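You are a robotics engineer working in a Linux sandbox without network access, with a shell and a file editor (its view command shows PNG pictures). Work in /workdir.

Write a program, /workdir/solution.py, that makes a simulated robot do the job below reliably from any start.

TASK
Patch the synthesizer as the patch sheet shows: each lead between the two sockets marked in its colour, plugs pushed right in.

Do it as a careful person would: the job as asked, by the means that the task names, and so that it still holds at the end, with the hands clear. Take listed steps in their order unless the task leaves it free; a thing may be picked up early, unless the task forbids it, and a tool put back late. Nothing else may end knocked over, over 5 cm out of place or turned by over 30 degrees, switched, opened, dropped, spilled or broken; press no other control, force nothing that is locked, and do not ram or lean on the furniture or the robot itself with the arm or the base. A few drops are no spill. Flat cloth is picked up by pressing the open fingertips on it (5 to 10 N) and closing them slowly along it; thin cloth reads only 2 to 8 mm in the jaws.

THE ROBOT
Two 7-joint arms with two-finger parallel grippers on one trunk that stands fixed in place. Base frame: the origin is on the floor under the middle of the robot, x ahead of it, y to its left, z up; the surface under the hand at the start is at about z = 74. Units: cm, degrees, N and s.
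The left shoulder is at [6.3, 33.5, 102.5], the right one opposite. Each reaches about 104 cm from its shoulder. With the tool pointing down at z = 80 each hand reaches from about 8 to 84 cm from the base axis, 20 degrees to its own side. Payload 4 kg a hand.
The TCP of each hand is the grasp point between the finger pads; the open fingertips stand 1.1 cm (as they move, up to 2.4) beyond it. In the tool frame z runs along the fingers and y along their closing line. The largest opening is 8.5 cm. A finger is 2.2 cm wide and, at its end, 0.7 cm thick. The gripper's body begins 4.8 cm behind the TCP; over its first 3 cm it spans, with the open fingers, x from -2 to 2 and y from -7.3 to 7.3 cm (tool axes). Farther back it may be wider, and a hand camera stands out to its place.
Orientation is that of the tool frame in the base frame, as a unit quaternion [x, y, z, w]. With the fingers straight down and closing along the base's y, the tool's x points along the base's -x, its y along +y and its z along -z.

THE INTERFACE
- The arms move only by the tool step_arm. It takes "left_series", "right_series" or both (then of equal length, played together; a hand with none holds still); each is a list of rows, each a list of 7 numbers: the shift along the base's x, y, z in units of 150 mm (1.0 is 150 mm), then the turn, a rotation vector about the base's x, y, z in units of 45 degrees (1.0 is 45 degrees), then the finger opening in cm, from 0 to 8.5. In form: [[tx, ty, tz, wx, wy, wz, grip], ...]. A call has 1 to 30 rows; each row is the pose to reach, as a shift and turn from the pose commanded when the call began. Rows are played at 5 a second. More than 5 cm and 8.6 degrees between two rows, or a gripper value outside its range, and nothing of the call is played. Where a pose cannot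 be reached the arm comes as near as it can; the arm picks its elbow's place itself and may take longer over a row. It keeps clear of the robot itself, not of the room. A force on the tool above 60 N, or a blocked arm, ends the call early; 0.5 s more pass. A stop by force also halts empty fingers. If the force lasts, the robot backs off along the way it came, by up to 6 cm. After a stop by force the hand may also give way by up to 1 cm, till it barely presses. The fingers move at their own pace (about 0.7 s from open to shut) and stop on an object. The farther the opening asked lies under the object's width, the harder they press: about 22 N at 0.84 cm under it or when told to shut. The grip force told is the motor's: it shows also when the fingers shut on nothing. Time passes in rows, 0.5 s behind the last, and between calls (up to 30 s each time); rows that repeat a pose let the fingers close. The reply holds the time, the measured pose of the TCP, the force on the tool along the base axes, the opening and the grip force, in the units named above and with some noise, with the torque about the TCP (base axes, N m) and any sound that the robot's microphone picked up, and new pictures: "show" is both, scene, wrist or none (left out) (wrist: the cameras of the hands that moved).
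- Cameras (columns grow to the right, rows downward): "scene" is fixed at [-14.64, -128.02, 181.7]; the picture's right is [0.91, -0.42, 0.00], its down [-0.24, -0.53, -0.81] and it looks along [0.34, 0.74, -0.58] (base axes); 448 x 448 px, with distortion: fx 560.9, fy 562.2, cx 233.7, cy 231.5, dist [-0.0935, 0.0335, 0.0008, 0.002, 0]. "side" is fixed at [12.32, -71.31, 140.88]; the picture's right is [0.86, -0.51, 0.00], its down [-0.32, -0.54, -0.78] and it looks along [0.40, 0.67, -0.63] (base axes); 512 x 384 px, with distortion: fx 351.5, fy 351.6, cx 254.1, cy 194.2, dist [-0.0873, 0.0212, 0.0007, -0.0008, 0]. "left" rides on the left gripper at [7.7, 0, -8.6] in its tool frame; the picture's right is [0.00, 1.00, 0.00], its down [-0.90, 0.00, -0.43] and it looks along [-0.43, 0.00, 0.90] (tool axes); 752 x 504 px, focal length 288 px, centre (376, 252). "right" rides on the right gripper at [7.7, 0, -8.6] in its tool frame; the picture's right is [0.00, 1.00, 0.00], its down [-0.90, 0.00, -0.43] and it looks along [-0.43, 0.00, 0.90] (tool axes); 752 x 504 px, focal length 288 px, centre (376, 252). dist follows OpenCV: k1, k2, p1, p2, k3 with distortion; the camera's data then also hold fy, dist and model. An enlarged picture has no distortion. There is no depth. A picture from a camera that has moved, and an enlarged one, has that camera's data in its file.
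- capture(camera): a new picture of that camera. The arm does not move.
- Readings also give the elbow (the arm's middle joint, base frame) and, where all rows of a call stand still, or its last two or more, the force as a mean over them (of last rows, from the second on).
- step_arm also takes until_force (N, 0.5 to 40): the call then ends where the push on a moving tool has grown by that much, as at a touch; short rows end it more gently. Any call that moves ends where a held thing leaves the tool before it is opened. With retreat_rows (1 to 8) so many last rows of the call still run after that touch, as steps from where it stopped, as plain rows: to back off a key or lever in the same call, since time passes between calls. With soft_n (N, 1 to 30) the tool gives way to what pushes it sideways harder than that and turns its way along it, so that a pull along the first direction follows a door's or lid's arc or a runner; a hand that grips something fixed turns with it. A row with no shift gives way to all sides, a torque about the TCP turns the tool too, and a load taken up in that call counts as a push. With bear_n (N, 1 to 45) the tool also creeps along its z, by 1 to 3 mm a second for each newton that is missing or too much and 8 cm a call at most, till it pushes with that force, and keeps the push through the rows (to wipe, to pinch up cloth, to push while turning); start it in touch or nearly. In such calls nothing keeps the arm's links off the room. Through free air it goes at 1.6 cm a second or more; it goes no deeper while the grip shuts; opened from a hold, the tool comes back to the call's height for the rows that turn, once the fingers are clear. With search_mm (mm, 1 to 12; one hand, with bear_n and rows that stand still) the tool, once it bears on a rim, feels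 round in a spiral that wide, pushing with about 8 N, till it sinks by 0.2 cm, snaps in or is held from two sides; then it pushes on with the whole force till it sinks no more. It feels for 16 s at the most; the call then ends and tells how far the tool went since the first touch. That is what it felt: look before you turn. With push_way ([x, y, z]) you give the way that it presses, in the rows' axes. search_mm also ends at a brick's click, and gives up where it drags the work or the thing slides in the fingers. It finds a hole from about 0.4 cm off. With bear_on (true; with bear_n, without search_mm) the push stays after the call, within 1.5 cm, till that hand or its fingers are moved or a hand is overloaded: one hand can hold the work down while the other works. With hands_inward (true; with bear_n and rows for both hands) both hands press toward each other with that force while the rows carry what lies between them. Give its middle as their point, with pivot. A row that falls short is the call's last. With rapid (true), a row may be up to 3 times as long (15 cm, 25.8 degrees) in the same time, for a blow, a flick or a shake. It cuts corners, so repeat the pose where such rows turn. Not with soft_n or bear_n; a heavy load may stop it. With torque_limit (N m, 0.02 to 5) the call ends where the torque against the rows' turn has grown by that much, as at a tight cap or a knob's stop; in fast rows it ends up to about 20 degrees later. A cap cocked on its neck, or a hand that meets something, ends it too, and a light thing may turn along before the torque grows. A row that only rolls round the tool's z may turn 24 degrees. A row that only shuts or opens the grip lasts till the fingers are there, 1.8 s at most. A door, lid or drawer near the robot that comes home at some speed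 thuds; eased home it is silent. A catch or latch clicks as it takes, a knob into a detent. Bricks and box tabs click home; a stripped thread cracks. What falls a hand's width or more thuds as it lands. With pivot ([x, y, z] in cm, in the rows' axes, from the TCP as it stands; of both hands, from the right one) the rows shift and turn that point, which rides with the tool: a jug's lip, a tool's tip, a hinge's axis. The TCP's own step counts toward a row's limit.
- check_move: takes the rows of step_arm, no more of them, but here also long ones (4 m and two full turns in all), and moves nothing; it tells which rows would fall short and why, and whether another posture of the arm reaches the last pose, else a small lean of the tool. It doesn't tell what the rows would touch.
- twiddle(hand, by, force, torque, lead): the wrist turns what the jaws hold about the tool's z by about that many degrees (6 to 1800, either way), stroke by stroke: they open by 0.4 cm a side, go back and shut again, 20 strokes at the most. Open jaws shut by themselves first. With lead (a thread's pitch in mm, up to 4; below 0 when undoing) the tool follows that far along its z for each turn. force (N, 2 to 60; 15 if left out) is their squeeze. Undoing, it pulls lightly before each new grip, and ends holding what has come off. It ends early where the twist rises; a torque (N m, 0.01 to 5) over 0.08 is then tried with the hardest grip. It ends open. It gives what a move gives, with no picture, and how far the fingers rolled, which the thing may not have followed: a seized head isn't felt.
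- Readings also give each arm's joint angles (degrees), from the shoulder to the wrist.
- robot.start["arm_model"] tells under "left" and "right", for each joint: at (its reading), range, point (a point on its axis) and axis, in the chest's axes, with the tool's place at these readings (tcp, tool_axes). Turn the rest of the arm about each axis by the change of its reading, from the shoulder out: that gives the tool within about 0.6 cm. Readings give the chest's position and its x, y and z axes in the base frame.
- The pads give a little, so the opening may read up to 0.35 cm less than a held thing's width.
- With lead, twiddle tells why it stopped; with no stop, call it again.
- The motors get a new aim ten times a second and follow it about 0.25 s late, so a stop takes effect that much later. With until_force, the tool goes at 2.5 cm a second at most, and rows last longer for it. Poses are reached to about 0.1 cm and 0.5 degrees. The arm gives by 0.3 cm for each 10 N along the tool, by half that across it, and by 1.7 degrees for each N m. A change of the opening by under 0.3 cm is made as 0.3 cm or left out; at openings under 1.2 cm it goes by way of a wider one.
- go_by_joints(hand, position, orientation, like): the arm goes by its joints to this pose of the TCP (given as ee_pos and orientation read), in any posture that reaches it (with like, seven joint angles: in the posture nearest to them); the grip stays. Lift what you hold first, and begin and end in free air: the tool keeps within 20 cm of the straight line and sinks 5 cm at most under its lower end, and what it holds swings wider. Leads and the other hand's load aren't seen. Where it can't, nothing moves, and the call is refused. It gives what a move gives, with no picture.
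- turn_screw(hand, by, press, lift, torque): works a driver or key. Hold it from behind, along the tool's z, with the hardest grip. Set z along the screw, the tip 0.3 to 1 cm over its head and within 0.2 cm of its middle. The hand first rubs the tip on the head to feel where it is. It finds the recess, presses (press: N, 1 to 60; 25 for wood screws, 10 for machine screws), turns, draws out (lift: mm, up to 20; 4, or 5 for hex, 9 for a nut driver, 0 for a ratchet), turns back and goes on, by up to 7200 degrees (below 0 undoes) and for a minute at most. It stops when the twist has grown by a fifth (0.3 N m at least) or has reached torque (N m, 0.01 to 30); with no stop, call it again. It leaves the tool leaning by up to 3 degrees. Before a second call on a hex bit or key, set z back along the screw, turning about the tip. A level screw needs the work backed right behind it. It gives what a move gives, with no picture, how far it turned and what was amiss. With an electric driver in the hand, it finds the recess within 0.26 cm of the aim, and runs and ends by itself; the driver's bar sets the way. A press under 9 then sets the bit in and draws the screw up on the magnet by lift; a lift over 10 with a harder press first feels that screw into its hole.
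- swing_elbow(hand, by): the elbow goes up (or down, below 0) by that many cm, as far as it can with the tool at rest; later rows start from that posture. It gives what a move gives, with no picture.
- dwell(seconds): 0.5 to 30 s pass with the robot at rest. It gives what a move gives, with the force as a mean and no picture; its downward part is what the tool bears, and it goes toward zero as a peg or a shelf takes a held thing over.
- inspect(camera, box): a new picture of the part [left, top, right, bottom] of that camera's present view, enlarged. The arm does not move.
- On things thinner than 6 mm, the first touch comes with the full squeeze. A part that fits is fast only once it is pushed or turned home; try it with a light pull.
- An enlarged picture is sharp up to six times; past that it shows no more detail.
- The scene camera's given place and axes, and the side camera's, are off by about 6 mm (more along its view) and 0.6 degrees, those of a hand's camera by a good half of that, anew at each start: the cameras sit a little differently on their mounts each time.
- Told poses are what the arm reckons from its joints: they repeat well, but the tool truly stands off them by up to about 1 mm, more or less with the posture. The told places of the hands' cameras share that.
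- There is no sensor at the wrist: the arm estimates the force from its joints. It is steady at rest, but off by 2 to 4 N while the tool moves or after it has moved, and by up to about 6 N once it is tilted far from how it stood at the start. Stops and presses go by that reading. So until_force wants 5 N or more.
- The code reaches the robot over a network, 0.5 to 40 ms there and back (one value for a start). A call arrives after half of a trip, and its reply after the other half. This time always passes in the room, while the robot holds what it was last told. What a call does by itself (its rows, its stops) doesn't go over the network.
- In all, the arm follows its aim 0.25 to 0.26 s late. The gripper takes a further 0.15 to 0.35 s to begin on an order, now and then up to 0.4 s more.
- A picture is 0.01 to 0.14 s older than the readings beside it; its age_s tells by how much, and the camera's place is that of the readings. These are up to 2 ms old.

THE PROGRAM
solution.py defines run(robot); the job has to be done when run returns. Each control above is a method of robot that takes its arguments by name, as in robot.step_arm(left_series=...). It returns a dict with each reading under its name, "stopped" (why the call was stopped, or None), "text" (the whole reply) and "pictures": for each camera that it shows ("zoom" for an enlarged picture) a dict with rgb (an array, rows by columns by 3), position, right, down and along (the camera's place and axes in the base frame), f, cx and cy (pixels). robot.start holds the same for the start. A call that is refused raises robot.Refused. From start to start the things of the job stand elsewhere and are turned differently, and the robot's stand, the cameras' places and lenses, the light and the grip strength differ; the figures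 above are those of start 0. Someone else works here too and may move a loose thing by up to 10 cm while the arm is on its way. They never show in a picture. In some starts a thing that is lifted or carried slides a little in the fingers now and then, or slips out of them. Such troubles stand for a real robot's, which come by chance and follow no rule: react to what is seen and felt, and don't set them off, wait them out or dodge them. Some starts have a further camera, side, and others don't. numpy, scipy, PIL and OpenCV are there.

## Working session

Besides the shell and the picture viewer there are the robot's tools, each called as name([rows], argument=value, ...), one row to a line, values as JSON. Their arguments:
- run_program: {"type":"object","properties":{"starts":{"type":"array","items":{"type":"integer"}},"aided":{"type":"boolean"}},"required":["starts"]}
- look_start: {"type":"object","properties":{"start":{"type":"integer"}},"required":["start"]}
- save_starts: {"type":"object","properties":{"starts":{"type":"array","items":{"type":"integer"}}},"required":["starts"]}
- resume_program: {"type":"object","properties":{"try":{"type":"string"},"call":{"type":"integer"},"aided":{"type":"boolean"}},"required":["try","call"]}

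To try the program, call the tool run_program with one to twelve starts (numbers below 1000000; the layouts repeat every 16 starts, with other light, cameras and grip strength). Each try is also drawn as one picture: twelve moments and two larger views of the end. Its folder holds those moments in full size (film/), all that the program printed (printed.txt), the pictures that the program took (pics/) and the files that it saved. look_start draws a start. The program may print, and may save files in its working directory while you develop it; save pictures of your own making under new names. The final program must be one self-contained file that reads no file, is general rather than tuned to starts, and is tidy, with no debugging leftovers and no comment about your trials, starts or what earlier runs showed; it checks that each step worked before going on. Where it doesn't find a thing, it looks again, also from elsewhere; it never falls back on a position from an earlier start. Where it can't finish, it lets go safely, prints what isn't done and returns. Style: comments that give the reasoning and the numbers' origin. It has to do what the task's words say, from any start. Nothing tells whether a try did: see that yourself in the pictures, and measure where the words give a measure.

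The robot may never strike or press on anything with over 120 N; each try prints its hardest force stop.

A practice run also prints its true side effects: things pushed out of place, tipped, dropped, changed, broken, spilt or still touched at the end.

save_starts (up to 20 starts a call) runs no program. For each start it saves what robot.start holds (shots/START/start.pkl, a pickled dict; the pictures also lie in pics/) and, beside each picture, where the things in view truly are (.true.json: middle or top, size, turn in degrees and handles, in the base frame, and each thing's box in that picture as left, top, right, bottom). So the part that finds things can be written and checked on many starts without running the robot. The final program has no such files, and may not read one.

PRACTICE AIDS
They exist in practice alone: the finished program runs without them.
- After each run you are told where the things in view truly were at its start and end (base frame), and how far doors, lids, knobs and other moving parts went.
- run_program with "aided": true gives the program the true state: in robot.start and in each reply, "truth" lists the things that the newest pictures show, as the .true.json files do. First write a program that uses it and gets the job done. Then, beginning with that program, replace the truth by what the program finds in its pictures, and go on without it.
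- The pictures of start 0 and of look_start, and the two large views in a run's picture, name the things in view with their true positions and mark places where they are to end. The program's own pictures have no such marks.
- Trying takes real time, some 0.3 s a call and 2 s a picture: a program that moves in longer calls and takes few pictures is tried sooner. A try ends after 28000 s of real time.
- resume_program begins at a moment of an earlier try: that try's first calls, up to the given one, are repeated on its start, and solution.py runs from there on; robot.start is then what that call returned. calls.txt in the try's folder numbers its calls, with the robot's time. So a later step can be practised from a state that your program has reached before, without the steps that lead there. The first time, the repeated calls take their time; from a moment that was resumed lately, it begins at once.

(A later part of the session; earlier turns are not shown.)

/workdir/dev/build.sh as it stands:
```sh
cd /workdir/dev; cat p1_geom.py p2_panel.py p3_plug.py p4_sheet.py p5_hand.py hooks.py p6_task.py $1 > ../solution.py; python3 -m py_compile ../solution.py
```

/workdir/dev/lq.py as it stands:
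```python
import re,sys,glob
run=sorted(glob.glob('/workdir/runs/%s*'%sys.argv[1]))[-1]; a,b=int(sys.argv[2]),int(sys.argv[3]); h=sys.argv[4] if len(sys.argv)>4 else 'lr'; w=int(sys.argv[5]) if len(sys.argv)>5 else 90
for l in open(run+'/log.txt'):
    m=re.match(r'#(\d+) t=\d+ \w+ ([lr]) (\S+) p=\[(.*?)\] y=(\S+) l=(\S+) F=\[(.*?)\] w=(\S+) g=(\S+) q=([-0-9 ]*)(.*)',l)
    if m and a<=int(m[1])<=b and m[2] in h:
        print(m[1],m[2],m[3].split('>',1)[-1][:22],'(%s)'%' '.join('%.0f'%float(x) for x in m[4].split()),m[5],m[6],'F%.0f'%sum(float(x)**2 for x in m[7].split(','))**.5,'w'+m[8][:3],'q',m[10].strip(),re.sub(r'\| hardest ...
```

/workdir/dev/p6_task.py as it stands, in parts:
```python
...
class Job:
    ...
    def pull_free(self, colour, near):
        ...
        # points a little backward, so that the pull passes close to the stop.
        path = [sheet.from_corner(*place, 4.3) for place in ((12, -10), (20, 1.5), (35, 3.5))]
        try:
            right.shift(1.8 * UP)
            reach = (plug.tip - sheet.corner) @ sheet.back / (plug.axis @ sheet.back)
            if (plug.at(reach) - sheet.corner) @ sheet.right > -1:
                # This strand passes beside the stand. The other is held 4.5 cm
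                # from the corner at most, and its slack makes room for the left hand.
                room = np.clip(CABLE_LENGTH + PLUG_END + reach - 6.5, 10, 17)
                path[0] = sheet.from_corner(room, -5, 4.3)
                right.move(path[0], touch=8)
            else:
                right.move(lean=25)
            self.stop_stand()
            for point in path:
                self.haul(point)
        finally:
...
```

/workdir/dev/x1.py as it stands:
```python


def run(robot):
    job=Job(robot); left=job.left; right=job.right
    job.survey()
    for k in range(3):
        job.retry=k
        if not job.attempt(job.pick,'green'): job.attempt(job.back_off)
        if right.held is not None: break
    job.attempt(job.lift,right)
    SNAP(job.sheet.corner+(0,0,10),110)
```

```bash
cd /workdir/dev; sed -i 's/CABLE_LENGTH + PLUG_END + reach - 6.5/CABLE_LENGTH + PLUG_END - reach - 6.5/' p6_task.py; sh build.sh x1.py; python3 lq.py 020_start36 225 262 lr 170; grep -E "short|TROUBLE|STEP" ../runs/020_start36/log.txt | head -50 | cut -c1-150
```

```text
225 r let_go>set_grip>rest (42 -8 112) 90 45 F3 w2.4 q 140 -11 132 102 -40 69 -84 head pan, tilt: [-8.4, 58.2]
226 r glide (42 -13 117) 90 45 F3 w2.4 q 131 -8 132 94 -39 83 -83 head pan, tilt: [-8.4, 58.2]
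227 r glide (39 -22 106) 90 45 F4 w8.4 q 124 -13 140 111 -36 76 -60 head pan, tilt: [-8.4, 58.2]
228 l glide (45 -4 119) 160 -25 F2 w1.4 q 60 16 14 67 8 75 -28 head pan, tilt: [-8.4, 58.2]
229 r glide (40 -16 101) 90 60 F3 w8.4 q 129 -29 137 121 -47 60 -48 head pan, tilt: [-8.4, 58.2]
230 r glide>mind_elbow (40 -16 101) 90 60 F3 w8.4 q 153 -23 170 120 -55 73 -38 right hand out of reach, approached as far as the arm can: row 1 | head pan, tilt: [-8.4, 58.2]
231 r glide (36 -16 91) 90 90 F3 w8.4 q 131 -68 153 126 -53 63 -5 head pan, tilt: [-8.4, 58.2]
232 r glide>mind_elbow (36 -16 91) 90 90 F5 w8.4 q 143 -64 168 126 -59 76 3 right hand out of reach, approached as far as the arm can: row 1 | head pan, tilt: [-8.4, 58.2]
234 r glide (44 -16 91) 90 90 F2 w8.4 q 137 -68 152 113 -55 69 -16 head pan, tilt: [-8.4, 58.2]
235 r glide>mind_elbow (44 -16 91) 90 90 F3 w8.4 q 148 -64 168 112 -63 82 -9 right hand out of reach, approached as far as the arm can: row 1 | head pan, tilt: [-8.4, 58.2]
237 r glide (40 -9 86) 90 90 F2 w4.1 q 142 -78 151 119 -63 59 -1 head pan, tilt: [-8.4, 58.2]
238 r glide>mind_elbow (40 -9 86) 90 90 F5 w4.1 q 156 -72 168 119 -71 76 6 right hand out of reach, approached as far as the arm can: row 1 | head pan, tilt: [-8.4, 58.2]
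239 r glide (40 -4 86) 90 90 F4 w4.1 q 151 -77 152 120 -73 59 6 head pan, tilt: [-8.4, 58.2]
240 r catch>set_grip>rest (40 -4 86) 90 90 F3 w0.6 q 151 -77 152 120 -73 59 6 head pan, tilt: [-8.4, 58.2]
241 l carry>glide (42 -2 106) 180 -5 F2 w1.4 q 57 25 18 73 -4 80 -41 head pan, tilt: [-8.4, 58.2]
242 l carry>glide (43 34 106) -180 -5 F3 w1.4 q 27 5 32 100 -3 72 6 right hand out of reach, approached as far as the arm can: row 17 (row 17: joint 1, 7 at its end (1 is at the shoulder); short by 0.7 cm and 0.0 degrees) | head pan, tilt
243 r carry>glide>mind_elbow (39 18 102) 90 45 F3 w0.6 q 175 -50 98 99 47 33 -175 right hand out of reach, approached as far as the arm can: row 1 | head pan, tilt: [-8.4, 58.2]
244 l carry>glide (43 35 106) -180 -5 F1 w1.4 q 26 5 32 100 -3 72 7 right hand out of reach, approached as far as the arm can: row 1 (row 1: joint 1, 7 at its end (1 is at the shoulder); short by 0.9 cm and 0.0 degrees) | head pan, tilt: 
245 l back_off>rest (43 35 106) -180 -5 F1 w1.4 q 26 5 32 100 -3 72 7 head pan, tilt: [-8.4, 58.2]
246 r back_off>rest (39 18 102) 90 45 F3 w0.6 q 175 -50 98 99 47 33 -175 head pan, tilt: [-8.4, 58.2]
247 r attempt>back_off>mind_ (39 18 102) 90 45 F3 w0.6 q 175 -50 98 99 47 33 -175 right hand out of reach, approached as far as the arm can: row 1 | head pan, tilt: [-8.4, 58.2]
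248 l carry>glide (43 36 106) -180 -5 F0 w1.4 q 25 5 33 99 -4 72 8 right hand out of reach, approached as far as the arm can: row 1 (row 1: joint 1, 7 at its end (1 is at the shoulder); short by 0.9 cm and 0.0 degrees) | head pan, tilt: 
249 l carry>glide (43 36 106) -180 -5 F1 w1.4 q 24 5 33 99 -4 72 10 right hand out of reach, approached as far as the arm can: row 1 (row 1: joint 1, 7 at its end (1 is at the shoulder); short by 0.9 cm and 0.0 degrees) | head pan, tilt: 
250 l back_off>rest (43 36 106) -180 -5 F1 w1.4 q 24 5 33 99 -4 72 10 head pan, tilt: [-8.4, 58.2]
251 r back_off>rest (39 18 102) 90 45 F3 w0.6 q 175 -50 98 99 47 33 -175 head pan, tilt: [-8.4, 58.2]
252 r attempt>back_off>mind_ (39 18 102) 90 45 F3 w0.6 q 175 -50 98 99 47 33 -175 right hand out of reach, approached as far as the arm can: row 1 | head pan, tilt: [-8.4, 58.2]
253 l carry>glide (43 37 106) -180 -5 F3 w1.4 q 24 5 34 99 -4 72 11 right hand out of reach, approached as far as the arm can: row 1 (row 1: joint 1, 7 at its end (1 is at the shoulder); short by 0.9 cm and 0.0 degrees) | head pan, tilt: 
254 l carry>glide (43 37 106) -180 -5 F2 w1.4 q 23 5 34 99 -4 72 11 right hand out of reach, approached as far as the arm can: row 1 (row 1: joint 1, 7 at its end (1 is at the shoulder); short by 0.9 cm and 0.0 degrees) | head pan, tilt: 
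255 l back_off>rest (43 37 106) -180 -5 F2 w1.4 q 23 5 34 99 -3 72 11 head pan, tilt: [-8.4, 58.2]
256 r back_off>rest (39 19 102) 90 45 F2 w0.6 q 176 -50 98 99 47 33 -175 head pan, tilt: [-8.4, 58.2]
257 r attempt>back_off>mind_ (39 19 102) 90 45 F2 w0.6 q 176 -50 98 99 47 33 -175 right hand out of reach, approached as far as the arm can: row 1 | head pan, tilt: [-8.4, 58.2]
258 l start_afresh>glide (42 7 102) 180 -5 F0 w1.4 q 51 17 17 91 -2 68 -34 head pan, tilt: [-8.4, 58.2]
259 r start_afresh>glide>min (42 -8 112) 90 45 F2 w0.6 q 130 -15 116 102 -34 65 -89 right hand out of reach, approached as far as the arm can: row 1 | head pan, tilt: [-8.4, 58.2]
260 l let_go>set_grip>rest (42 7 102) 180 -5 F2 w2.4 q 51 17 17 91 -2 68 -34 head pan, tilt: [-8.4, 58.2]
261 l glide (41 7 110) 180 -5 F1 w2.4 q 53 14 19 81 -2 82 -34 head pan, tilt: [-8.4, 58.2]
262 l glide (45 37 115) 111 0 F2 w2.4 q 13 11 24 76 -4 95 80 head pan, tilt: [-8.4, 58.2]
STEP survey
STEP yellow pick
STEP yellow hand_over_first
STEP yellow catch
STEP yellow plug_first
STEP yellow hand_over_second
STEP yellow plug_second
STEP green pick
STEP green hand_over_first
STEP green catch
STEP green plug_first
STEP green hand_over_second
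STEP green plug_second
STEP red pick
STEP red hand_over_first
STEP red catch
STEP red plug_first
#242 t=576 step_ l plug_first>carry>glide p=[ 42.66  34.15 106.17] y=-180 l=-5 F=[-0.1, -2.6, -0.8] w=1.4 g=31.6 q=27 5 32 100 -3 72 6 right hand out 
  short left [ 42.8  39.7 106.2 180.   -5. ] [-0.1 -5.6 -0.   0.1  0.2]
#244 t=578 step_ l plug_first>carry>glide p=[ 42.71  35.   106.17] y=-180 l=-5 F=[0.1, -0.9, 0.1] w=1.4 g=32.0 q=26 5 32 100 -3 72 7 right hand out of
  short left [ 42.8  39.7 106.2 180.   -5. ] [-0.1 -4.7 -0.   0.1  0.2]
TROUBLE red a hand fell short of its pose
STEP back_off
STEP red plug_first
#248 t=582 step_ l plug_first>carry>glide p=[ 42.73  35.69 106.19] y=-180 l=-5 F=[-0.3, 0.0, -0.2] w=1.4 g=31.9 q=25 5 33 99 -4 72 8 right hand out of
  short left [ 42.8  39.7 106.2 180.   -5. ] [-0.1 -4.   0.   0.2  0.2]
#249 t=583 step_ l plug_first>carry>glide p=[ 42.82  36.29 106.18] y=-180 l=-5 F=[-0.1, -0.6, -1.2] w=1.4 g=32.2 q=24 5 33 99 -4 72 10 right hand out 
  short left [ 42.8  39.7 106.2 180.   -5. ] [-0.  -3.4 -0.   0.1  0.2]
TROUBLE red a hand fell short of its pose
STEP back_off
STEP red plug_first
#253 t=587 step_ l plug_first>carry>glide p=[ 42.75  36.86 106.19] y=-180 l=-5 F=[-1.6, -1.4, -2.1] w=1.4 g=32.1 q=24 5 34 99 -4 72 11 right hand out 
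  short left [ 42.8  39.7 106.2 180.   -5. ] [-0.1 -2.8  0.   0.2  0.2]
#254 t=588 step_ l plug_first>carry>glide p=[ 42.84  37.29 106.16] y=-180 l=-5 F=[-0.7, -1.9, -0.9] w=1.4 g=32.0 q=23 5 34 99 -4 72 11 right hand out 
  short left [ 42.8  39.7 106.2 180.   -5. ] [-0.  -2.4 -0.   0.1  0.1]
TROUBLE red a hand fell short of its pose
STEP back_off
STEP red start_afresh
STEP red hand_over_first
STEP red catch
STEP red plug_first
#302 t=678 step_ l plug_first>carry>glide p=[ 42.77  34.15 106.19] y=180 l=-5 F=[-0.3, -0.3, 0.3] w=1.4 g=31.3 q=30 4 35 100 -3 71 6 right hand out of
  short left [ 42.8  39.7 106.2 180.   -5. ] [-0.1 -5.5  0.  -0.1 -0.2]
#304 t=680 step_ l plug_first>carry>glide p=[ 42.75  35.02 106.21] y=180 l=-5 F=[-0.1, -0.9, -0.7] w=1.4 g=32.3 q=28 5 35 100 -4 72 8 right hand out o
  short left [ 42.8  39.7 106.2 180.   -5. ] [-0.1 -4.6  0.  -0.1 -0.2]
TROUBLE red a hand fell short of its pose
STEP back_off
STEP red plug_first
#308 t=684 step_ l plug_first>carry>glide p=[ 42.85  35.69 106.2 ] y=-180 l=-5 F=[0.6, -2.8, -0.1] w=1.4 g=31.9 q=28 5 36 100 -4 72 8 right hand out o
  short left [ 42.8  39.7 106.2 180.   -5. ] [ 0.  -4.   0.   0.3 -0. ]
```

run_program(starts=[7,39,25,11,27,43])

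```text
start 7: the program ran to its end; ended at 326 s after 138 calls; force stops 0; side effects: green lead a is still touched; picture: runs/036_start7/film.png
truly, at the start (base frame, cm): red patch lead middle [48.8, -18.4, 74.3]; red plug middle [37.7, -20.5, 74.7], turned -90.0 degrees; red plug middle [37.7, -16.5, 74.7], turned 91.0 degrees; yellow patch lead middle [43.7, 0.0, 74.3]; yellow plug middle [32.6, -2.0, 74.7], turned -90.0 degrees; yellow plug middle [32.6, 2.0, 74.7], turned 90.0 degrees; green patch lead middle [53.9, 12.3, 74.4]; green plug middle [43.2, 8.1, 74.7], turned -79.0 degrees; green plug middle [42.5, 12.0, 74.7], turned 101.0 degrees; blue patch lead middle [49.2, -25.7, 74.3]; blue plug middle [38.1, -27.5, 74.7], turned -91.0 degrees; blue plug middle [38.1, -23.6, 74.7], turned 89.0 degrees; purple patch lead middle [45.2, -7.4, 74.3]; purple plug middle [34.1, -9.5, 74.7], turned -90.0 degrees; purple plug middle [34.1, -5.5, 74.7], turned 91.0 degrees; synthesizer envelope knob middle [46.2, 26.4, 80.0], turned to 135.0 degrees (shut 0.0, open 270.0)
truly, at the end (base frame, cm): red patch lead middle [48.8, -18.4, 74.3]; red plug middle [37.7, -20.5, 74.7], turned -90.0 degrees; red plug middle [37.7, -16.5, 74.7], turned 91.0 degrees; yellow patch lead middle [44.0, -1.7, 74.3]; yellow plug middle [32.6, -1.9, 74.7], turned -96.0 degrees; yellow plug middle [33.5, 2.0, 74.7], turned 80.0 degrees; green patch lead middle [56.6, -29.6, 98.9]; green plug middle [50.2, -32.0, 112.7], turned 108.0 degrees; green plug middle [56.2, -29.6, 79.9], turned -125.0 degrees; blue patch lead middle [49.2, -25.7, 74.3]; blue plug middle [38.1, -27.5, 74.7], turned -91.0 degrees; blue plug middle [38.1, -23.6, 74.7], turned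 89.0 degrees; purple patch lead middle [45.1, -8.5, 74.3]; purple plug middle [34.1, -9.4, 74.7], turned -100.0 degrees; purple plug middle [34.0, -5.4, 74.7], turned 84.0 degrees; synthesizer clock knob middle [50.2, 47.2, 80.0], turned to 135.0 degrees (shut 0.0, open 270.0)
truly, parts that move: synthesizer envelope knob turns from 0 (shut) to 270 (open) degrees: 135 at the start, 135 to 135 on the way, 135 at the end; synthesizer amp knob turns from 0 (shut) to 270 (open) degrees: 135 at the start, 135 to 135 on the way, 135 at the end; synthesizer filter knob turns from 0 (shut) to 270 (open) degrees: 135 at the start, 135 to 135 on the way, 135 at the end; synthesizer tone knob turns from 0 (shut) to 270 (open) degrees: 135 at the start, 135 to 135 on the way, 135 at the end; synthesizer clock knob turns from 0 (shut) to 270 (open) degrees: 135 at the start, 135 to 135 on the way, 135 at the end

start 39: the program ran to its end; ended at 283 s after 111 calls; force stops 0; side effects: green lead b is still touched; picture: runs/036_start39/film.png
truly, at the start (base frame, cm): red patch lead middle [48.8, -18.4, 74.3]; red plug middle [37.7, -20.5, 74.7], turned -90.0 degrees; red plug middle [37.7, -16.5, 74.7], turned 91.0 degrees; yellow patch lead middle [43.7, 0.0, 74.3]; yellow plug middle [32.6, -2.0, 74.7], turned -90.0 degrees; yellow plug middle [32.6, 2.0, 74.7], turned 90.0 degrees; green patch lead middle [53.9, 12.3, 74.4]; green plug middle [43.2, 8.1, 74.7], turned -79.0 degrees; green plug middle [42.5, 12.0, 74.7], turned 101.0 degrees; blue patch lead middle [49.2, -25.8, 74.3]; blue plug middle [38.1, -27.5, 74.7], turned -91.0 degrees; blue plug middle [38.1, -23.6, 74.7], turned 89.0 degrees; purple patch lead middle [45.2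, -7.4, 74.3]; purple plug middle [34.1, -9.5, 74.7], turned -90.0 degrees; purple plug middle [34.1, -5.5, 74.7], turned 91.0 degrees; synthesizer amp knob middle [45.3, 21.1, 80.0], turned to 135.0 degrees (shut 0.0, open 270.0)
truly, at the end (base frame, cm): red patch lead middle [48.8, -18.2, 74.3]; red plug middle [37.7, -20.5, 74.7], turned -90.0 degrees; red plug middle [37.7, -16.5, 74.7], turned 91.0 degrees; yellow patch lead middle [44.4, -0.3, 74.3]; yellow plug middle [33.2, -2.0, 74.7], turned -91.0 degrees; yellow plug middle [33.3, 2.0, 74.7], turned 89.0 degrees; green patch lead middle [53.1, -7.8, 98.5]; green plug middle [52.4, -7.7, 79.8], turned -142.0 degrees; green plug middle [49.1, -2.5, 112.2], turned 28.0 degrees; blue patch lead middle [49.2, -25.7, 74.3]; blue plug middle [38.1, -27.5, 74.7], turned -91.0 degrees; blue plug middle [38.1, -23.6, 74.7], turned 90.0 degrees; purple patch lead middle [45.2, -7.4, 74.3]; purple plug middle [34.1, -9.5, 74.7], turned -90.0 degrees; purple plug middle [34.1, -5.5, 74.7], turned 91.0 degrees; synthesizer clock knob middle [50.2, 47.2, 80.0], turned to 135.0 degrees (shut 0.0, open 270.0)
truly, parts that move: synthesizer amp knob turns from 0 (shut) to 270 (open) degrees: 135 at the start, 135 to 135 on the way, 135 at the end; synthesizer filter knob turns from 0 (shut) to 270 (open) degrees: 135 at the start, 135 to 135 on the way, 135 at the end; synthesizer tone knob turns from 0 (shut) to 270 (open) degrees: 135 at the start, 135 to 135 on the way, 135 at the end; synthesizer envelope knob turns from 0 (shut) to 270 (open) degrees: 135 at the start, 135 to 135 on the way, 135 at the end; synthesizer clock knob turns from 0 (shut) to 270 (open) degrees: 135 at the start, 135 to 135 on the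 way, 135 at the end

start 25: the program ran to its end; ended at 246 s after 100 calls; force stops 0; side effects: green lead b is still touched; picture: runs/036_start25/film.png
truly, at the start (base frame, cm): red patch lead middle [50.5, -33.8, 74.3]; red plug middle [39.4, -35.7, 74.7], turned -91.0 degrees; red plug middle [39.4, -31.7, 74.7], turned 90.0 degrees; yellow patch lead middle [48.7, -14.9, 74.3]; yellow plug middle [37.6, -17.0, 74.7], turned -90.0 degrees; yellow plug middle [37.6, -13.0, 74.7], turned 90.0 degrees; green patch lead middle [60.7, -4.7, 74.3]; green plug middle [49.9, -7.9, 74.7], turned -83.0 degrees; green plug middle [49.4, -4.0, 74.7], turned 98.0 degrees; blue patch lead middle [53.7, -41.4, 74.3]; blue plug middle [42.6, -43.4, 74.7], turned -90.0 degrees; blue plug middle [42.6, -39.4, 74.7], turned 90.0 degrees; purple patch lead middle [48.7, -21.8, 74.3]; purple plug middle [37.6, -23.8, 74.7], turned -90.0 degrees; purple plug middle [37.6, -19.8, 74.7], turned 90.0 degrees; synthesizer amp knob middle [52.4, 8.9, 80.0], turned to 135.0 degrees (shut 0.0, open 270.0)
truly, at the end (base frame, cm): red patch lead middle [50.5, -33.8, 74.3]; red plug middle [39.4, -35.7, 74.7], turned -91.0 degrees; red plug middle [39.4, -31.7, 74.7], turned 90.0 degrees; yellow patch lead middle [48.7, -14.9, 74.3]; yellow plug middle [37.6, -17.0, 74.7], turned -90.0 degrees; yellow plug middle [37.6, -13.0, 74.7], turned 90.0 degrees; green patch lead middle [55.4, -17.7, 98.9]; green plug middle [54.7, -17.8, 79.8], turned 134.0 degrees; green plug middle [49.5, -13.8, 112.6], turned 43.0 degrees; blue patch lead middle [53.7, -41.4, 74.3]; blue plug middle [42.6, -43.4, 74.7], turned -90.0 degrees; blue plug middle [42.6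, -39.4, 74.7], turned 90.0 degrees; purple patch lead middle [48.7, -21.8, 74.3]; purple plug middle [37.6, -23.8, 74.7], turned -90.0 degrees; purple plug middle [37.6, -19.8, 74.7], turned 90.0 degrees; synthesizer clock knob middle [44.4, 34.2, 80.0], turned to 135.0 degrees (shut 0.0, open 270.0)
truly, parts that move: synthesizer amp knob turns from 0 (shut) to 270 (open) degrees: 135 at the start, 135 to 135 on the way, 135 at the end; synthesizer tone knob turns from 0 (shut) to 270 (open) degrees: 135 at the start, 135 to 135 on the way, 135 at the end; synthesizer filter knob turns from 0 (shut) to 270 (open) degrees: 135 at the start, 135 to 135 on the way, 135 at the end; synthesizer envelope knob turns from 0 (shut) to 270 (open) degrees: 135 at the start, 135 to 135 on the way, 135 at the end; synthesizer clock knob turns from 0 (shut) to 270 (open) degrees: 135 at the start, 135 to 135 on the way, 135 at the end

start 11: the program ran to its end; ended at 346 s after 124 calls; force stops 0; side effects: green lead b is still touched; picture: runs/036_start11/film.png
truly, at the start (base frame, cm): red patch lead middle [60.8, -34.8, 74.3]; red plug middle [49.5, -35.7, 74.7], turned -97.0 degrees; red plug middle [50.0, -31.8, 74.7], turned 83.0 degrees; yellow patch lead middle [58.7, -15.0, 74.3]; yellow plug middle [47.6, -17.0, 74.7], turned -90.0 degrees; yellow plug middle [47.6, -13.0, 74.7], turned 90.0 degrees; green patch lead middle [71.1, -10.5, 74.5]; green plug middle [60.0, -10.4, 74.7], turned -96.0 degrees; green plug middle [60.4, -6.5, 74.7], turned 84.0 degrees; blue patch lead middle [63.7, -41.6, 74.4]; blue plug middle [52.6, -43.4, 74.7], turned -90.0 degrees; blue plug middle [52.6, -39.4, 74.7], turned 90.0 degrees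; purple patch lead middle [60.5, -22.9, 74.3]; purple plug middle [49.3, -24.2, 74.7], turned -94.0 degrees; purple plug middle [49.5, -20.2, 74.7], turned 87.0 degrees; synthesizer amp knob middle [58.2, 3.7, 80.0], turned to 135.0 degrees (shut 0.0, open 270.0)
truly, at the end (base frame, cm): red patch lead middle [60.8, -34.0, 74.3]; red plug middle [49.5, -35.7, 74.7], turned -97.0 degrees; red plug middle [49.8, -31.8, 74.7], turned 90.0 degrees; yellow patch lead middle [57.6, -14.0, 74.3]; yellow plug middle [47.3, -17.0, 74.7], turned -92.0 degrees; yellow plug middle [45.8, -13.2, 74.7], turned 96.0 degrees; green patch lead middle [55.3, -18.7, 100.9]; green plug middle [55.1, -20.0, 85.0], turned 45.0 degrees; green plug middle [48.8, -12.2, 112.3], turned 144.0 degrees; blue patch lead middle [63.7, -41.1, 74.4]; blue plug middle [52.6, -43.4, 74.7], turned -91.0 degrees; blue plug middle [52.6, -39.4, 74.7], turned -100.0 degrees; purple patch lead middle [60.5, -22.9, 74.3]; purple plug middle [49.3, -24.2, 74.7], turned -93.0 degrees; purple plug middle [49.5, -20.2, 74.7], turned 87.0 degrees; patch sheet middle [71.7, 0.9, 98.6], turned -117.0 degrees
truly, parts that move: synthesizer amp knob turns from 0 (shut) to 270 (open) degrees: 135 at the start, 135 to 135 on the way, 135 at the end; synthesizer tone knob turns from 0 (shut) to 270 (open) degrees: 135 at the start, 135 to 135 on the way, 135 at the end; synthesizer filter knob turns from 0 (shut) to 270 (open) degrees: 135 at the start, 135 to 135 on the way, 135 at the end; synthesizer envelope knob turns from 0 (shut) to 270 (open) degrees: 135 at the start, 135 to 135 on the way, 135 at the end; synthesizer clock knob turns from 0 (shut) to 270 (open) degrees: 135 at the start, 135 to 135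 on the way, 135 at the end

start 27: the program ran to its end; ended at 262 s after 106 calls; force stops 0; side effects: green lead a is still touched; picture: runs/036_start27/film.png
truly, at the start (base frame, cm): red patch lead middle [60.8, -34.8, 74.3]; red plug middle [49.5, -35.7, 74.7], turned -97.0 degrees; red plug middle [50.0, -31.8, 74.7], turned 83.0 degrees; yellow patch lead middle [58.7, -15.0, 74.3]; yellow plug middle [47.6, -17.0, 74.7], turned -90.0 degrees; yellow plug middle [47.6, -13.0, 74.7], turned 90.0 degrees; green patch lead middle [71.1, -10.5, 74.5]; green plug middle [60.0, -10.4, 74.7], turned -96.0 degrees; green plug middle [60.4, -6.5, 74.7], turned 84.0 degrees; blue patch lead middle [63.7, -41.6, 74.4]; blue plug middle [52.6, -43.4, 74.7], turned -90.0 degrees; blue plug middle [52.6, -39.4, 74.7], turned 90.0 degrees; purple patch lead middle [60.5, -22.9, 74.3]; purple plug middle [49.3, -24.2, 74.7], turned -94.0 degrees; purple plug middle [49.5, -20.2, 74.7], turned 87.0 degrees; synthesizer envelope knob middle [58.3, 9.0, 80.0], turned to 135.0 degrees (shut 0.0, open 270.0)
truly, at the end (base frame, cm): red patch lead middle [60.7, -35.1, 74.3]; red plug middle [49.4, -35.6, 74.7], turned -95.0 degrees; red plug middle [50.0, -31.7, 74.7], turned 75.0 degrees; yellow patch lead middle [57.7, -17.1, 74.3]; yellow plug middle [46.4, -16.6, 74.7], turned -104.0 degrees; yellow plug middle [47.3, -12.8, 74.7], turned 83.0 degrees; green patch lead middle [52.1, -34.2, 91.1]; green plug middle [47.8, -39.0, 108.9], turned -138.0 degrees; green plug middle [55.2, -24.7, 76.2], turned -22.0 degrees; blue patch lead middle [63.6, -41.6, 74.4]; blue plug middle [52.6, -43.4, 74.7], turned -91.0 degrees; blue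 plug middle [52.3, -39.4, 74.7], turned 91.0 degrees; purple patch lead middle [56.5, -27.7, 74.5]; purple plug middle [46.8, -22.2, 74.7], turned -132.0 degrees; purple plug middle [48.7, -19.5, 74.7], turned 54.0 degrees; synthesizer clock knob middle [58.6, 30.2, 80.0], turned to 135.0 degrees (shut 0.0, open 270.0)
truly, parts that move: synthesizer envelope knob turns from 0 (shut) to 270 (open) degrees: 135 at the start, 135 to 135 on the way, 135 at the end; synthesizer tone knob turns from 0 (shut) to 270 (open) degrees: 135 at the start, 135 to 135 on the way, 135 at the end; synthesizer filter knob turns from 0 (shut) to 270 (open) degrees: 135 at the start, 135 to 135 on the way, 135 at the end; synthesizer clock knob turns from 0 (shut) to 270 (open) degrees: 135 at the start, 135 to 135 on the way, 135 at the end; synthesizer amp knob turns from 0 (shut) to 270 (open) degrees: 135 at the start, 135 to 135 on the way, 135 at the end

start 43: the program ran to its end; ended at 308 s after 115 calls; force stops 0; side effects: green lead b is still touched; picture: runs/036_start43/film.png
truly, at the start (base frame, cm): red patch lead middle [60.8, -34.8, 74.3]; red plug middle [49.5, -35.7, 74.7], turned -97.0 degrees; red plug middle [50.0, -31.8, 74.7], turned 83.0 degrees; yellow patch lead middle [58.7, -15.0, 74.3]; yellow plug middle [47.6, -17.0, 74.7], turned -90.0 degrees; yellow plug middle [47.6, -13.0, 74.7], turned 90.0 degrees; green patch lead middle [71.1, -10.5, 74.5]; green plug middle [60.0, -10.4, 74.7], turned -96.0 degrees; green plug middle [60.4, -6.5, 74.7], turned 84.0 degrees; blue patch lead middle [63.7, -41.6, 74.4]; blue plug middle [52.6, -43.4, 74.7], turned -90.0 degrees; blue plug middle [52.6, -39.4, 74.7],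 turned 90.0 degrees; purple patch lead middle [60.5, -22.9, 74.3]; purple plug middle [49.3, -24.2, 74.7], turned -94.0 degrees; purple plug middle [49.5, -20.2, 74.7], turned 87.0 degrees; synthesizer amp knob middle [58.2, 3.7, 80.0], turned to 135.0 degrees (shut 0.0, open 270.0)
truly, at the end (base frame, cm): red patch lead middle [60.8, -34.5, 74.3]; red plug middle [49.5, -35.7, 74.7], turned -97.0 degrees; red plug middle [50.0, -31.7, 74.7], turned 85.0 degrees; yellow patch lead middle [48.6, -12.7, 74.3]; yellow plug middle [38.2, -16.1, 74.7], turned -83.0 degrees; yellow plug middle [37.2, -13.7, 74.7], turned 105.0 degrees; green patch lead middle [53.8, -15.9, 95.3]; green plug middle [51.3, -16.4, 77.4], turned 77.0 degrees; green plug middle [49.6, -12.1, 111.8], turned 77.0 degrees; blue patch lead middle [63.7, -41.2, 74.4]; blue plug middle [52.6, -43.4, 74.7], turned -91.0 degrees; blue plug middle [52.6, -39.4, 74.7], turned 94.0 degrees; purple patch lead middle [60.5, -22.8, 74.3]; purple plug middle [49.3, -24.2, 74.7], turned -94.0 degrees; purple plug middle [49.5, -20.3, 74.7], turned 89.0 degrees; patch sheet middle [70.8, -13.4, 88.8], turned -133.0 degrees
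truly, parts that move: synthesizer amp knob turns from 0 (shut) to 270 (open) degrees: 135 at the start, 135 to 135 on the way, 135 at the end; synthesizer tone knob turns from 0 (shut) to 270 (open) degrees: 135 at the start, 135 to 135 on the way, 135 at the end; synthesizer filter knob turns from 0 (shut) to 270 (open) degrees: 135 at the start, 135 to 135 on the way, 135 at the end; synthesizer envelope knob turns from 0 (shut) to 270 (open) degrees: 135 at the start, 135 to 135 on the way, 135 at the end; synthesizer clock knob turns from 0 (shut) to 270 (open) degrees: 135 at the start, 135 to 135 on the way, 135 at the end
```

```bash
cd /workdir/runs; for s in 7 39 25 11 27 43; do echo == $s; grep -E "sheet [^p]|haul \[|TROUBLE|STEP|  short|heard" 036_start$s/log.txt | grep -v PIC | cut -c1-120; done; cd ../dev; for s in 11 43; do echo; python3 lq.py 036_start$s 62 92 lr 90; done
```

```text
== 7
  sheet [57.07  3.41 74.  ] -10.119652609487275
STEP green pick
  sheet [57.53  2.81 74.  ] -10.235422522373014
  sheet [57.21  2.36 74.  ] 3.737488745207912
STEP green pick
TROUBLE green the fingers came down on something
STEP back_off
STEP green pick
STEP <<run_path>.Hand object at 0x7f7ad3de8690> lift
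== 39
  sheet [57.28  2.79 74.  ] -9.910426838682044
STEP green pick
  sheet [57.55  2.81 74.03] -9.975060331776206
  haul [45.52 -2.35 78.37] 3.78549864614954
  haul [45.73 -4.8  78.68] 2.16794833886788
  sheet [56.37 -0.1  74.03] 3.5466134397072153
STEP green pick
STEP <<run_path>.Hand object at 0x7f21867e4690> lift
== 25
  sheet [60.91 -0.71 74.  ] -2.1992820602071395
STEP green pick
  sheet [61.21 -0.87 73.99] -2.078029668445439
  sheet [61.13 -0.79 73.99] -2.232007470686611
STEP green pick
STEP <<run_path>.Hand object at 0x7fccc63e5090> lift
== 11
  sheet [ 69.82 -10.01  74.  ] -6.27743381141761
STEP green pick
  sheet [ 69.08 -10.75  74.03] -6.17425694854316
  haul [ 68.63 -36.25  78.26] 4.58475735453906
  haul [ 68.6  -38.17  78.1 ] 3.6027767069303644
  haul [ 68.7  -40.1   78.17] 4.474371464239419
  haul [ 68.66 -41.94  78.1 ] 4.414748010928823
  haul [ 68.76 -43.54  78.2 ] 4.605431575867782
  haul [ 68.77 -44.78  78.28] 16.298466185503468
  haul [ 68.79 -44.87  78.26] 15.449595463959566
  haul [ 68.79 -44.87  78.26] 15.451860729374959
  haul [ 68.79 -44.87  78.26] 15.451860729374959
  haul [ 68.79 -44.87  78.26] 15.549276510500416
  haul [ 68.79 -44.87  78.26] 15.352198539622917
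  haul [ 68.79 -44.87  78.26] 15.451860729374959
  haul [ 68.79 -44.87  78.26] 15.43761639632233
  haul [ 68.79 -44.87  78.26] 15.451860729374959
  haul [ 68.79 -44.87  78.26] 15.454772725601629
  haul [ 68.79 -44.87  78.26] 15.355129436120036
  haul [ 68.79 -44.87  78.26] 15.547025438970634
  haul [ 68.79 -44.87  78.26] 15.444416466801199
  haul [ 68.79 -44.91  78.26] 15.326773959317075
  haul [ 68.79 -44.9   78.27] 15.23318745371434
  haul [ 68.79 -44.92  78.28] 14.123030836190935
  haul [ 68.74 -45.11  78.26] 4.406812907306141
  short left [ 66.7 -22.7 103.2  -3.8  27. ] [ -0.1   0.1 -11.9  -0.1   0.5]
  short left [ 66.7 -22.7 103.2  -3.8  27. ] [ -0.2   0.3 -10.   -0.3   0.5]
TROUBLE green a hand fell short of its pose
STEP back_off
STEP green pick
STEP <<run_path>.Hand object at 0x7f6bd15e4690> lift
== 27
  sheet [ 68.91 -11.11  74.  ] -5.341539226136447
STEP green pick
  sheet [ 69.42 -10.81  73.98] -5.549033886760256
  haul [ 69.19 -36.81  78.26] 3.252691193458119
  haul [ 69.21 -39.13  78.08] 6.051446108162908
  haul [ 69.21 -40.92  77.95] 4.310452412450461
  haul [ 69.42 -42.71  78.07] 5.253570214625479
  haul [ 69.44 -44.11  78.17] 5.605354582896608
  short right [ 69.5 -40.   78.2 354.4   7.8] [ 0.  -1.2  0.1 -0.9  0.4]
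  short left [ 67.7 -21.4 103.2  -2.2  27. ] [ -0.1   0.1 -11.9  -0.1   0. ]
  short left [ 67.7 -21.4 103.2  -2.2  27. ] [ -0.2   0.2 -11.1  -0.2   0.1]
TROUBLE green a hand fell short of its pose
STEP back_off
STEP green pick
STEP <<run_path>.Hand object at 0x7f47411e4690> lift
== 43
  sheet [ 69.45 -11.31  74.  ] -5.8627950733233405
STEP green pick
  sheet [ 69.33 -10.8   73.97] -5.915906101172126
  haul [ 69.18 -43.92  78.14] 8.152300288875526
  haul [ 69.28 -45.06  78.21] 15.752142711390093
  haul [ 69.28 -45.11  78.21] 15.451537140362445
  haul [ 69.27 -45.15  78.21] 15.32220610747682
  haul [ 69.29 -45.14  78.24] 15.563097378092833
  haul [ 69.29 -45.16  78.24] 15.217424223566878
  haul [ 69.29 -45.16  78.24] 15.222023518573343
  haul [ 69.29 -45.16  78.24] 15.228263197095064
  haul [ 69.29 -45.17  78.24] 14.69455681536534
  haul [ 69.25 -45.3   78.22] 5.524490926773254
  short left [ 68.7 -18.2 103.2   0.2  25.8] [-0.2  0.2 -8.6 -0.1  0.1]
  short left [ 68.7 -18.2 103.2   0.2  25.8] [-0.3  0.3 -7.7 -0.1  0.4]
TROUBLE green a hand fell short of its pose
STEP back_off
STEP green pick
STEP <<run_path>.Hand object at 0x7f679ede4690> lift

62 r glide (62 -11 78) -6 0 F1 w1.3 q 16 55 -12 70 12 56 144 
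63 r glide (62 -27 78) -6 0 F3 w1.3 q -1 51 -13 79 13 51 158 
64 l glide (57 -6 102) 2 0 F3 w0.0 q 33 53 -15 30 12 98 137 
65 l glide (65 -11 106) 2 25 F3 w0.0 q 42 51 -8 31 24 82 132 
66 l glide (69 -13 85) 2 25 F3 w0.0 q 41 64 -6 40 27 60 125 
67 l glide (72 -13 79) 2 25 F3 w0.0 q 40 73 -6 33 27 58 126 
68 r glide (62 -27 78) -6 8 F2 w1.3 q 0 47 -11 89 16 38 154 
69 r glide (68 -31 78) -6 8 F2 w1.3 q -3 53 -12 75 15 45 161 
70 r glide (68 -34 78) -5 8 F10 w1.3 q -9 54 -16 75 18 46 163 
71 r glide (69 -36 78) -6 8 F5 w1.3 q -14 55 -19 74 20 47 165 stopped in row 8 (right hand): force
72 r glide (69 -38 78) -5 8 F4 w1.3 q -17 56 -23 73 24 48 165 stopped in row 14 (right hand): force
73 r glide (69 -40 78) -4 8 F4 w1.3 q -19 56 -24 72 24 49 167 stopped in row 12 (right hand): force
74 r glide (69 -42 78) -5 7 F4 w1.4 q -22 57 -27 71 28 50 166 stopped in row 12 (right hand): force
75 r glide (69 -44 78) -5 8 F5 w1.4 q -24 57 -28 71 28 50 168 stopped in row 11 (right hand): force
76 r glide (69 -45 78) -6 8 F16 w1.4 q -24 57 -27 71 28 50 168 
77 r pick>pull_free>haul (69 -45 78) -5 8 F15 w1.4 q -24 57 -27 71 28 50 168 
78 r pick>pull_free>haul (69 -45 78) -5 8 F15 w1.4 q -24 57 -27 71 28 50 168 
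79 r pick>pull_free>haul (69 -45 78) -5 8 F15 w1.4 q -24 57 -27 71 28 50 168 
80 r pick>pull_free>haul (69 -45 78) -5 8 F16 w1.4 q -24 57 -27 71 28 50 168 
81 r pick>pull_free>haul (69 -45 78) -5 8 F15 w1.4 q -24 57 -27 71 28 50 168 
82 r pick>pull_free>haul (69 -45 78) -6 8 F15 w1.4 q -24 57 -27 71 28 50 168 
83 r pick>pull_free>haul (69 -45 78) -6 8 F15 w1.4 q -24 57 -27 71 28 50 168 
84 r pick>pull_free>haul (69 -45 78) -6 8 F15 w1.4 q -24 57 -27 71 28 50 168 
85 r pick>pull_free>haul (69 -45 78) -6 8 F15 w1.4 q -24 57 -27 71 28 50 168 
86 r pick>pull_free>haul (69 -45 78) -6 8 F15 w1.4 q -24 57 -27 71 28 50 168 
87 r pick>pull_free>haul (69 -45 78) -6 8 F16 w1.4 q -24 57 -27 71 28 50 168 
88 r pick>pull_free>haul (69 -45 78) -6 8 F15 w1.4 q -24 57 -27 71 28 50 168 
89 r pick>pull_free>haul (69 -45 78) -6 8 F15 w1.4 q -24 57 -27 71 28 50 168 
90 r pick>pull_free>haul (69 -45 78) -5 8 F15 w1.4 q -24 57 -27 71 28 50 168 
91 r pick>pull_free>haul (69 -45 78) -6 8 F14 w1.4 q -24 57 -27 71 28 50 168 
92 r glide (69 -45 78) -7 8 F4 w1.4 q -24 57 -26 70 28 50 166 stopped in row 4 (right hand): force

62 r glide (62 -11 78) -6 -0 F1 w1.4 q 20 54 -4 70 4 56 150 
63 r glide (63 -27 78) -6 -0 F2 w1.4 q 2 51 -7 78 7 51 163 
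64 l glide (57 -5 101) 2 -0 F1 w0.0 q 34 52 -10 30 8 98 139 
65 l glide (65 -11 106) 2 25 F1 w0.0 q 43 51 -3 30 20 81 133 
66 l glide (69 -13 85) 2 25 F2 w0.0 q 42 65 -2 39 22 60 126 
67 l glide (72 -13 79) 2 25 F3 w0.0 q 41 74 -2 31 22 59 128 
68 r glide (63 -27 78) -6 8 F1 w1.4 q 3 47 -6 88 10 37 160 
69 r glide (69 -31 78) -6 8 F2 w1.4 q -3 54 -10 74 13 46 163 
70 r glide (69 -34 78) -5 8 F10 w1.4 q -9 54 -15 74 16 46 165 
71 r glide (69 -42 78) -6 8 F17 w1.4 q -19 56 -22 71 23 48 167 
72 r glide>mind_elbow (69 -42 78) -6 8 F18 w1.4 q -16 55 -16 72 17 48 171 right hand out of reach, approached as far as the arm can: row 1
73 r glide (69 -44 78) -6 7 F8 w1.4 q -24 58 -27 69 27 51 168 stopped in row 15 (right hand): force
74 r glide (69 -45 78) -5 8 F16 w1.4 q -24 58 -27 69 28 51 168 
75 r pick>pull_free>haul (69 -45 78) -5 8 F15 w1.4 q -24 58 -27 69 28 51 169 
76 r pick>pull_free>haul (69 -45 78) -5 8 F15 w1.4 q -24 58 -27 69 28 51 168 
77 r pick>pull_free>haul (69 -45 78) -5 8 F16 w1.4 q -24 58 -27 69 28 51 169 
78 r pick>pull_free>haul (69 -45 78) -5 8 F15 w1.4 q -24 58 -27 69 28 51 169 
79 r pick>pull_free>haul (69 -45 78) -5 8 F15 w1.4 q -24 58 -27 69 28 51 169 
80 r pick>pull_free>haul (69 -45 78) -5 8 F15 w1.4 q -24 58 -27 69 28 51 169 
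81 r pick>pull_free>haul (69 -45 78) -5 8 F15 w1.4 q -24 58 -27 69 28 51 168 
82 r glide (69 -45 78) -6 8 F6 w1.4 q -24 58 -26 69 28 51 167 stopped in row 3 (right hand): force
83 r glide (69 -46 78) -7 9 F9 w1.4 q -24 58 -26 70 28 50 167 
84 r glide (69 -43 78) -7 9 F1 w1.4 q -22 57 -25 71 28 49 164 
85 r glide (69 -43 77) -7 9 F4 w1.4 q -22 58 -25 71 29 48 164 
86 r let_go>set_grip>rest (69 -43 77) -7 9 F1 w2.5 q -22 58 -25 72 29 48 164 
87 r glide (69 -43 103) -7 9 F2 w2.5 q -21 45 -31 48 23 83 171 
88 r glide>mind_elbow (69 -43 103) -7 9 F2 w2.5 q -19 44 -24 48 18 82 174 right hand out of reach, approached as far as the arm can: row 1
89 l glide (71 -18 80) 0 26 F2 w0.0 q 44 79 -3 17 22 67 130 
90 l glide (69 -18 84) 0 26 F3 w0.0 q 46 71 -3 26 23 66 128 
91 l glide (68 -18 95) 0 26 F1 w0.0 q 46 73 -0 2 19 86 136 left hand out of reach, approached as far as the arm can: row 6 (row 6: joint 4 at its end
92 l glide (68 -18 96) 0 26 F1 w0.0 q 46 73 -0 1 19 87 136 left hand out of reach, approached as far as the arm can: row 2 (row 2: joint 4 at its end
```

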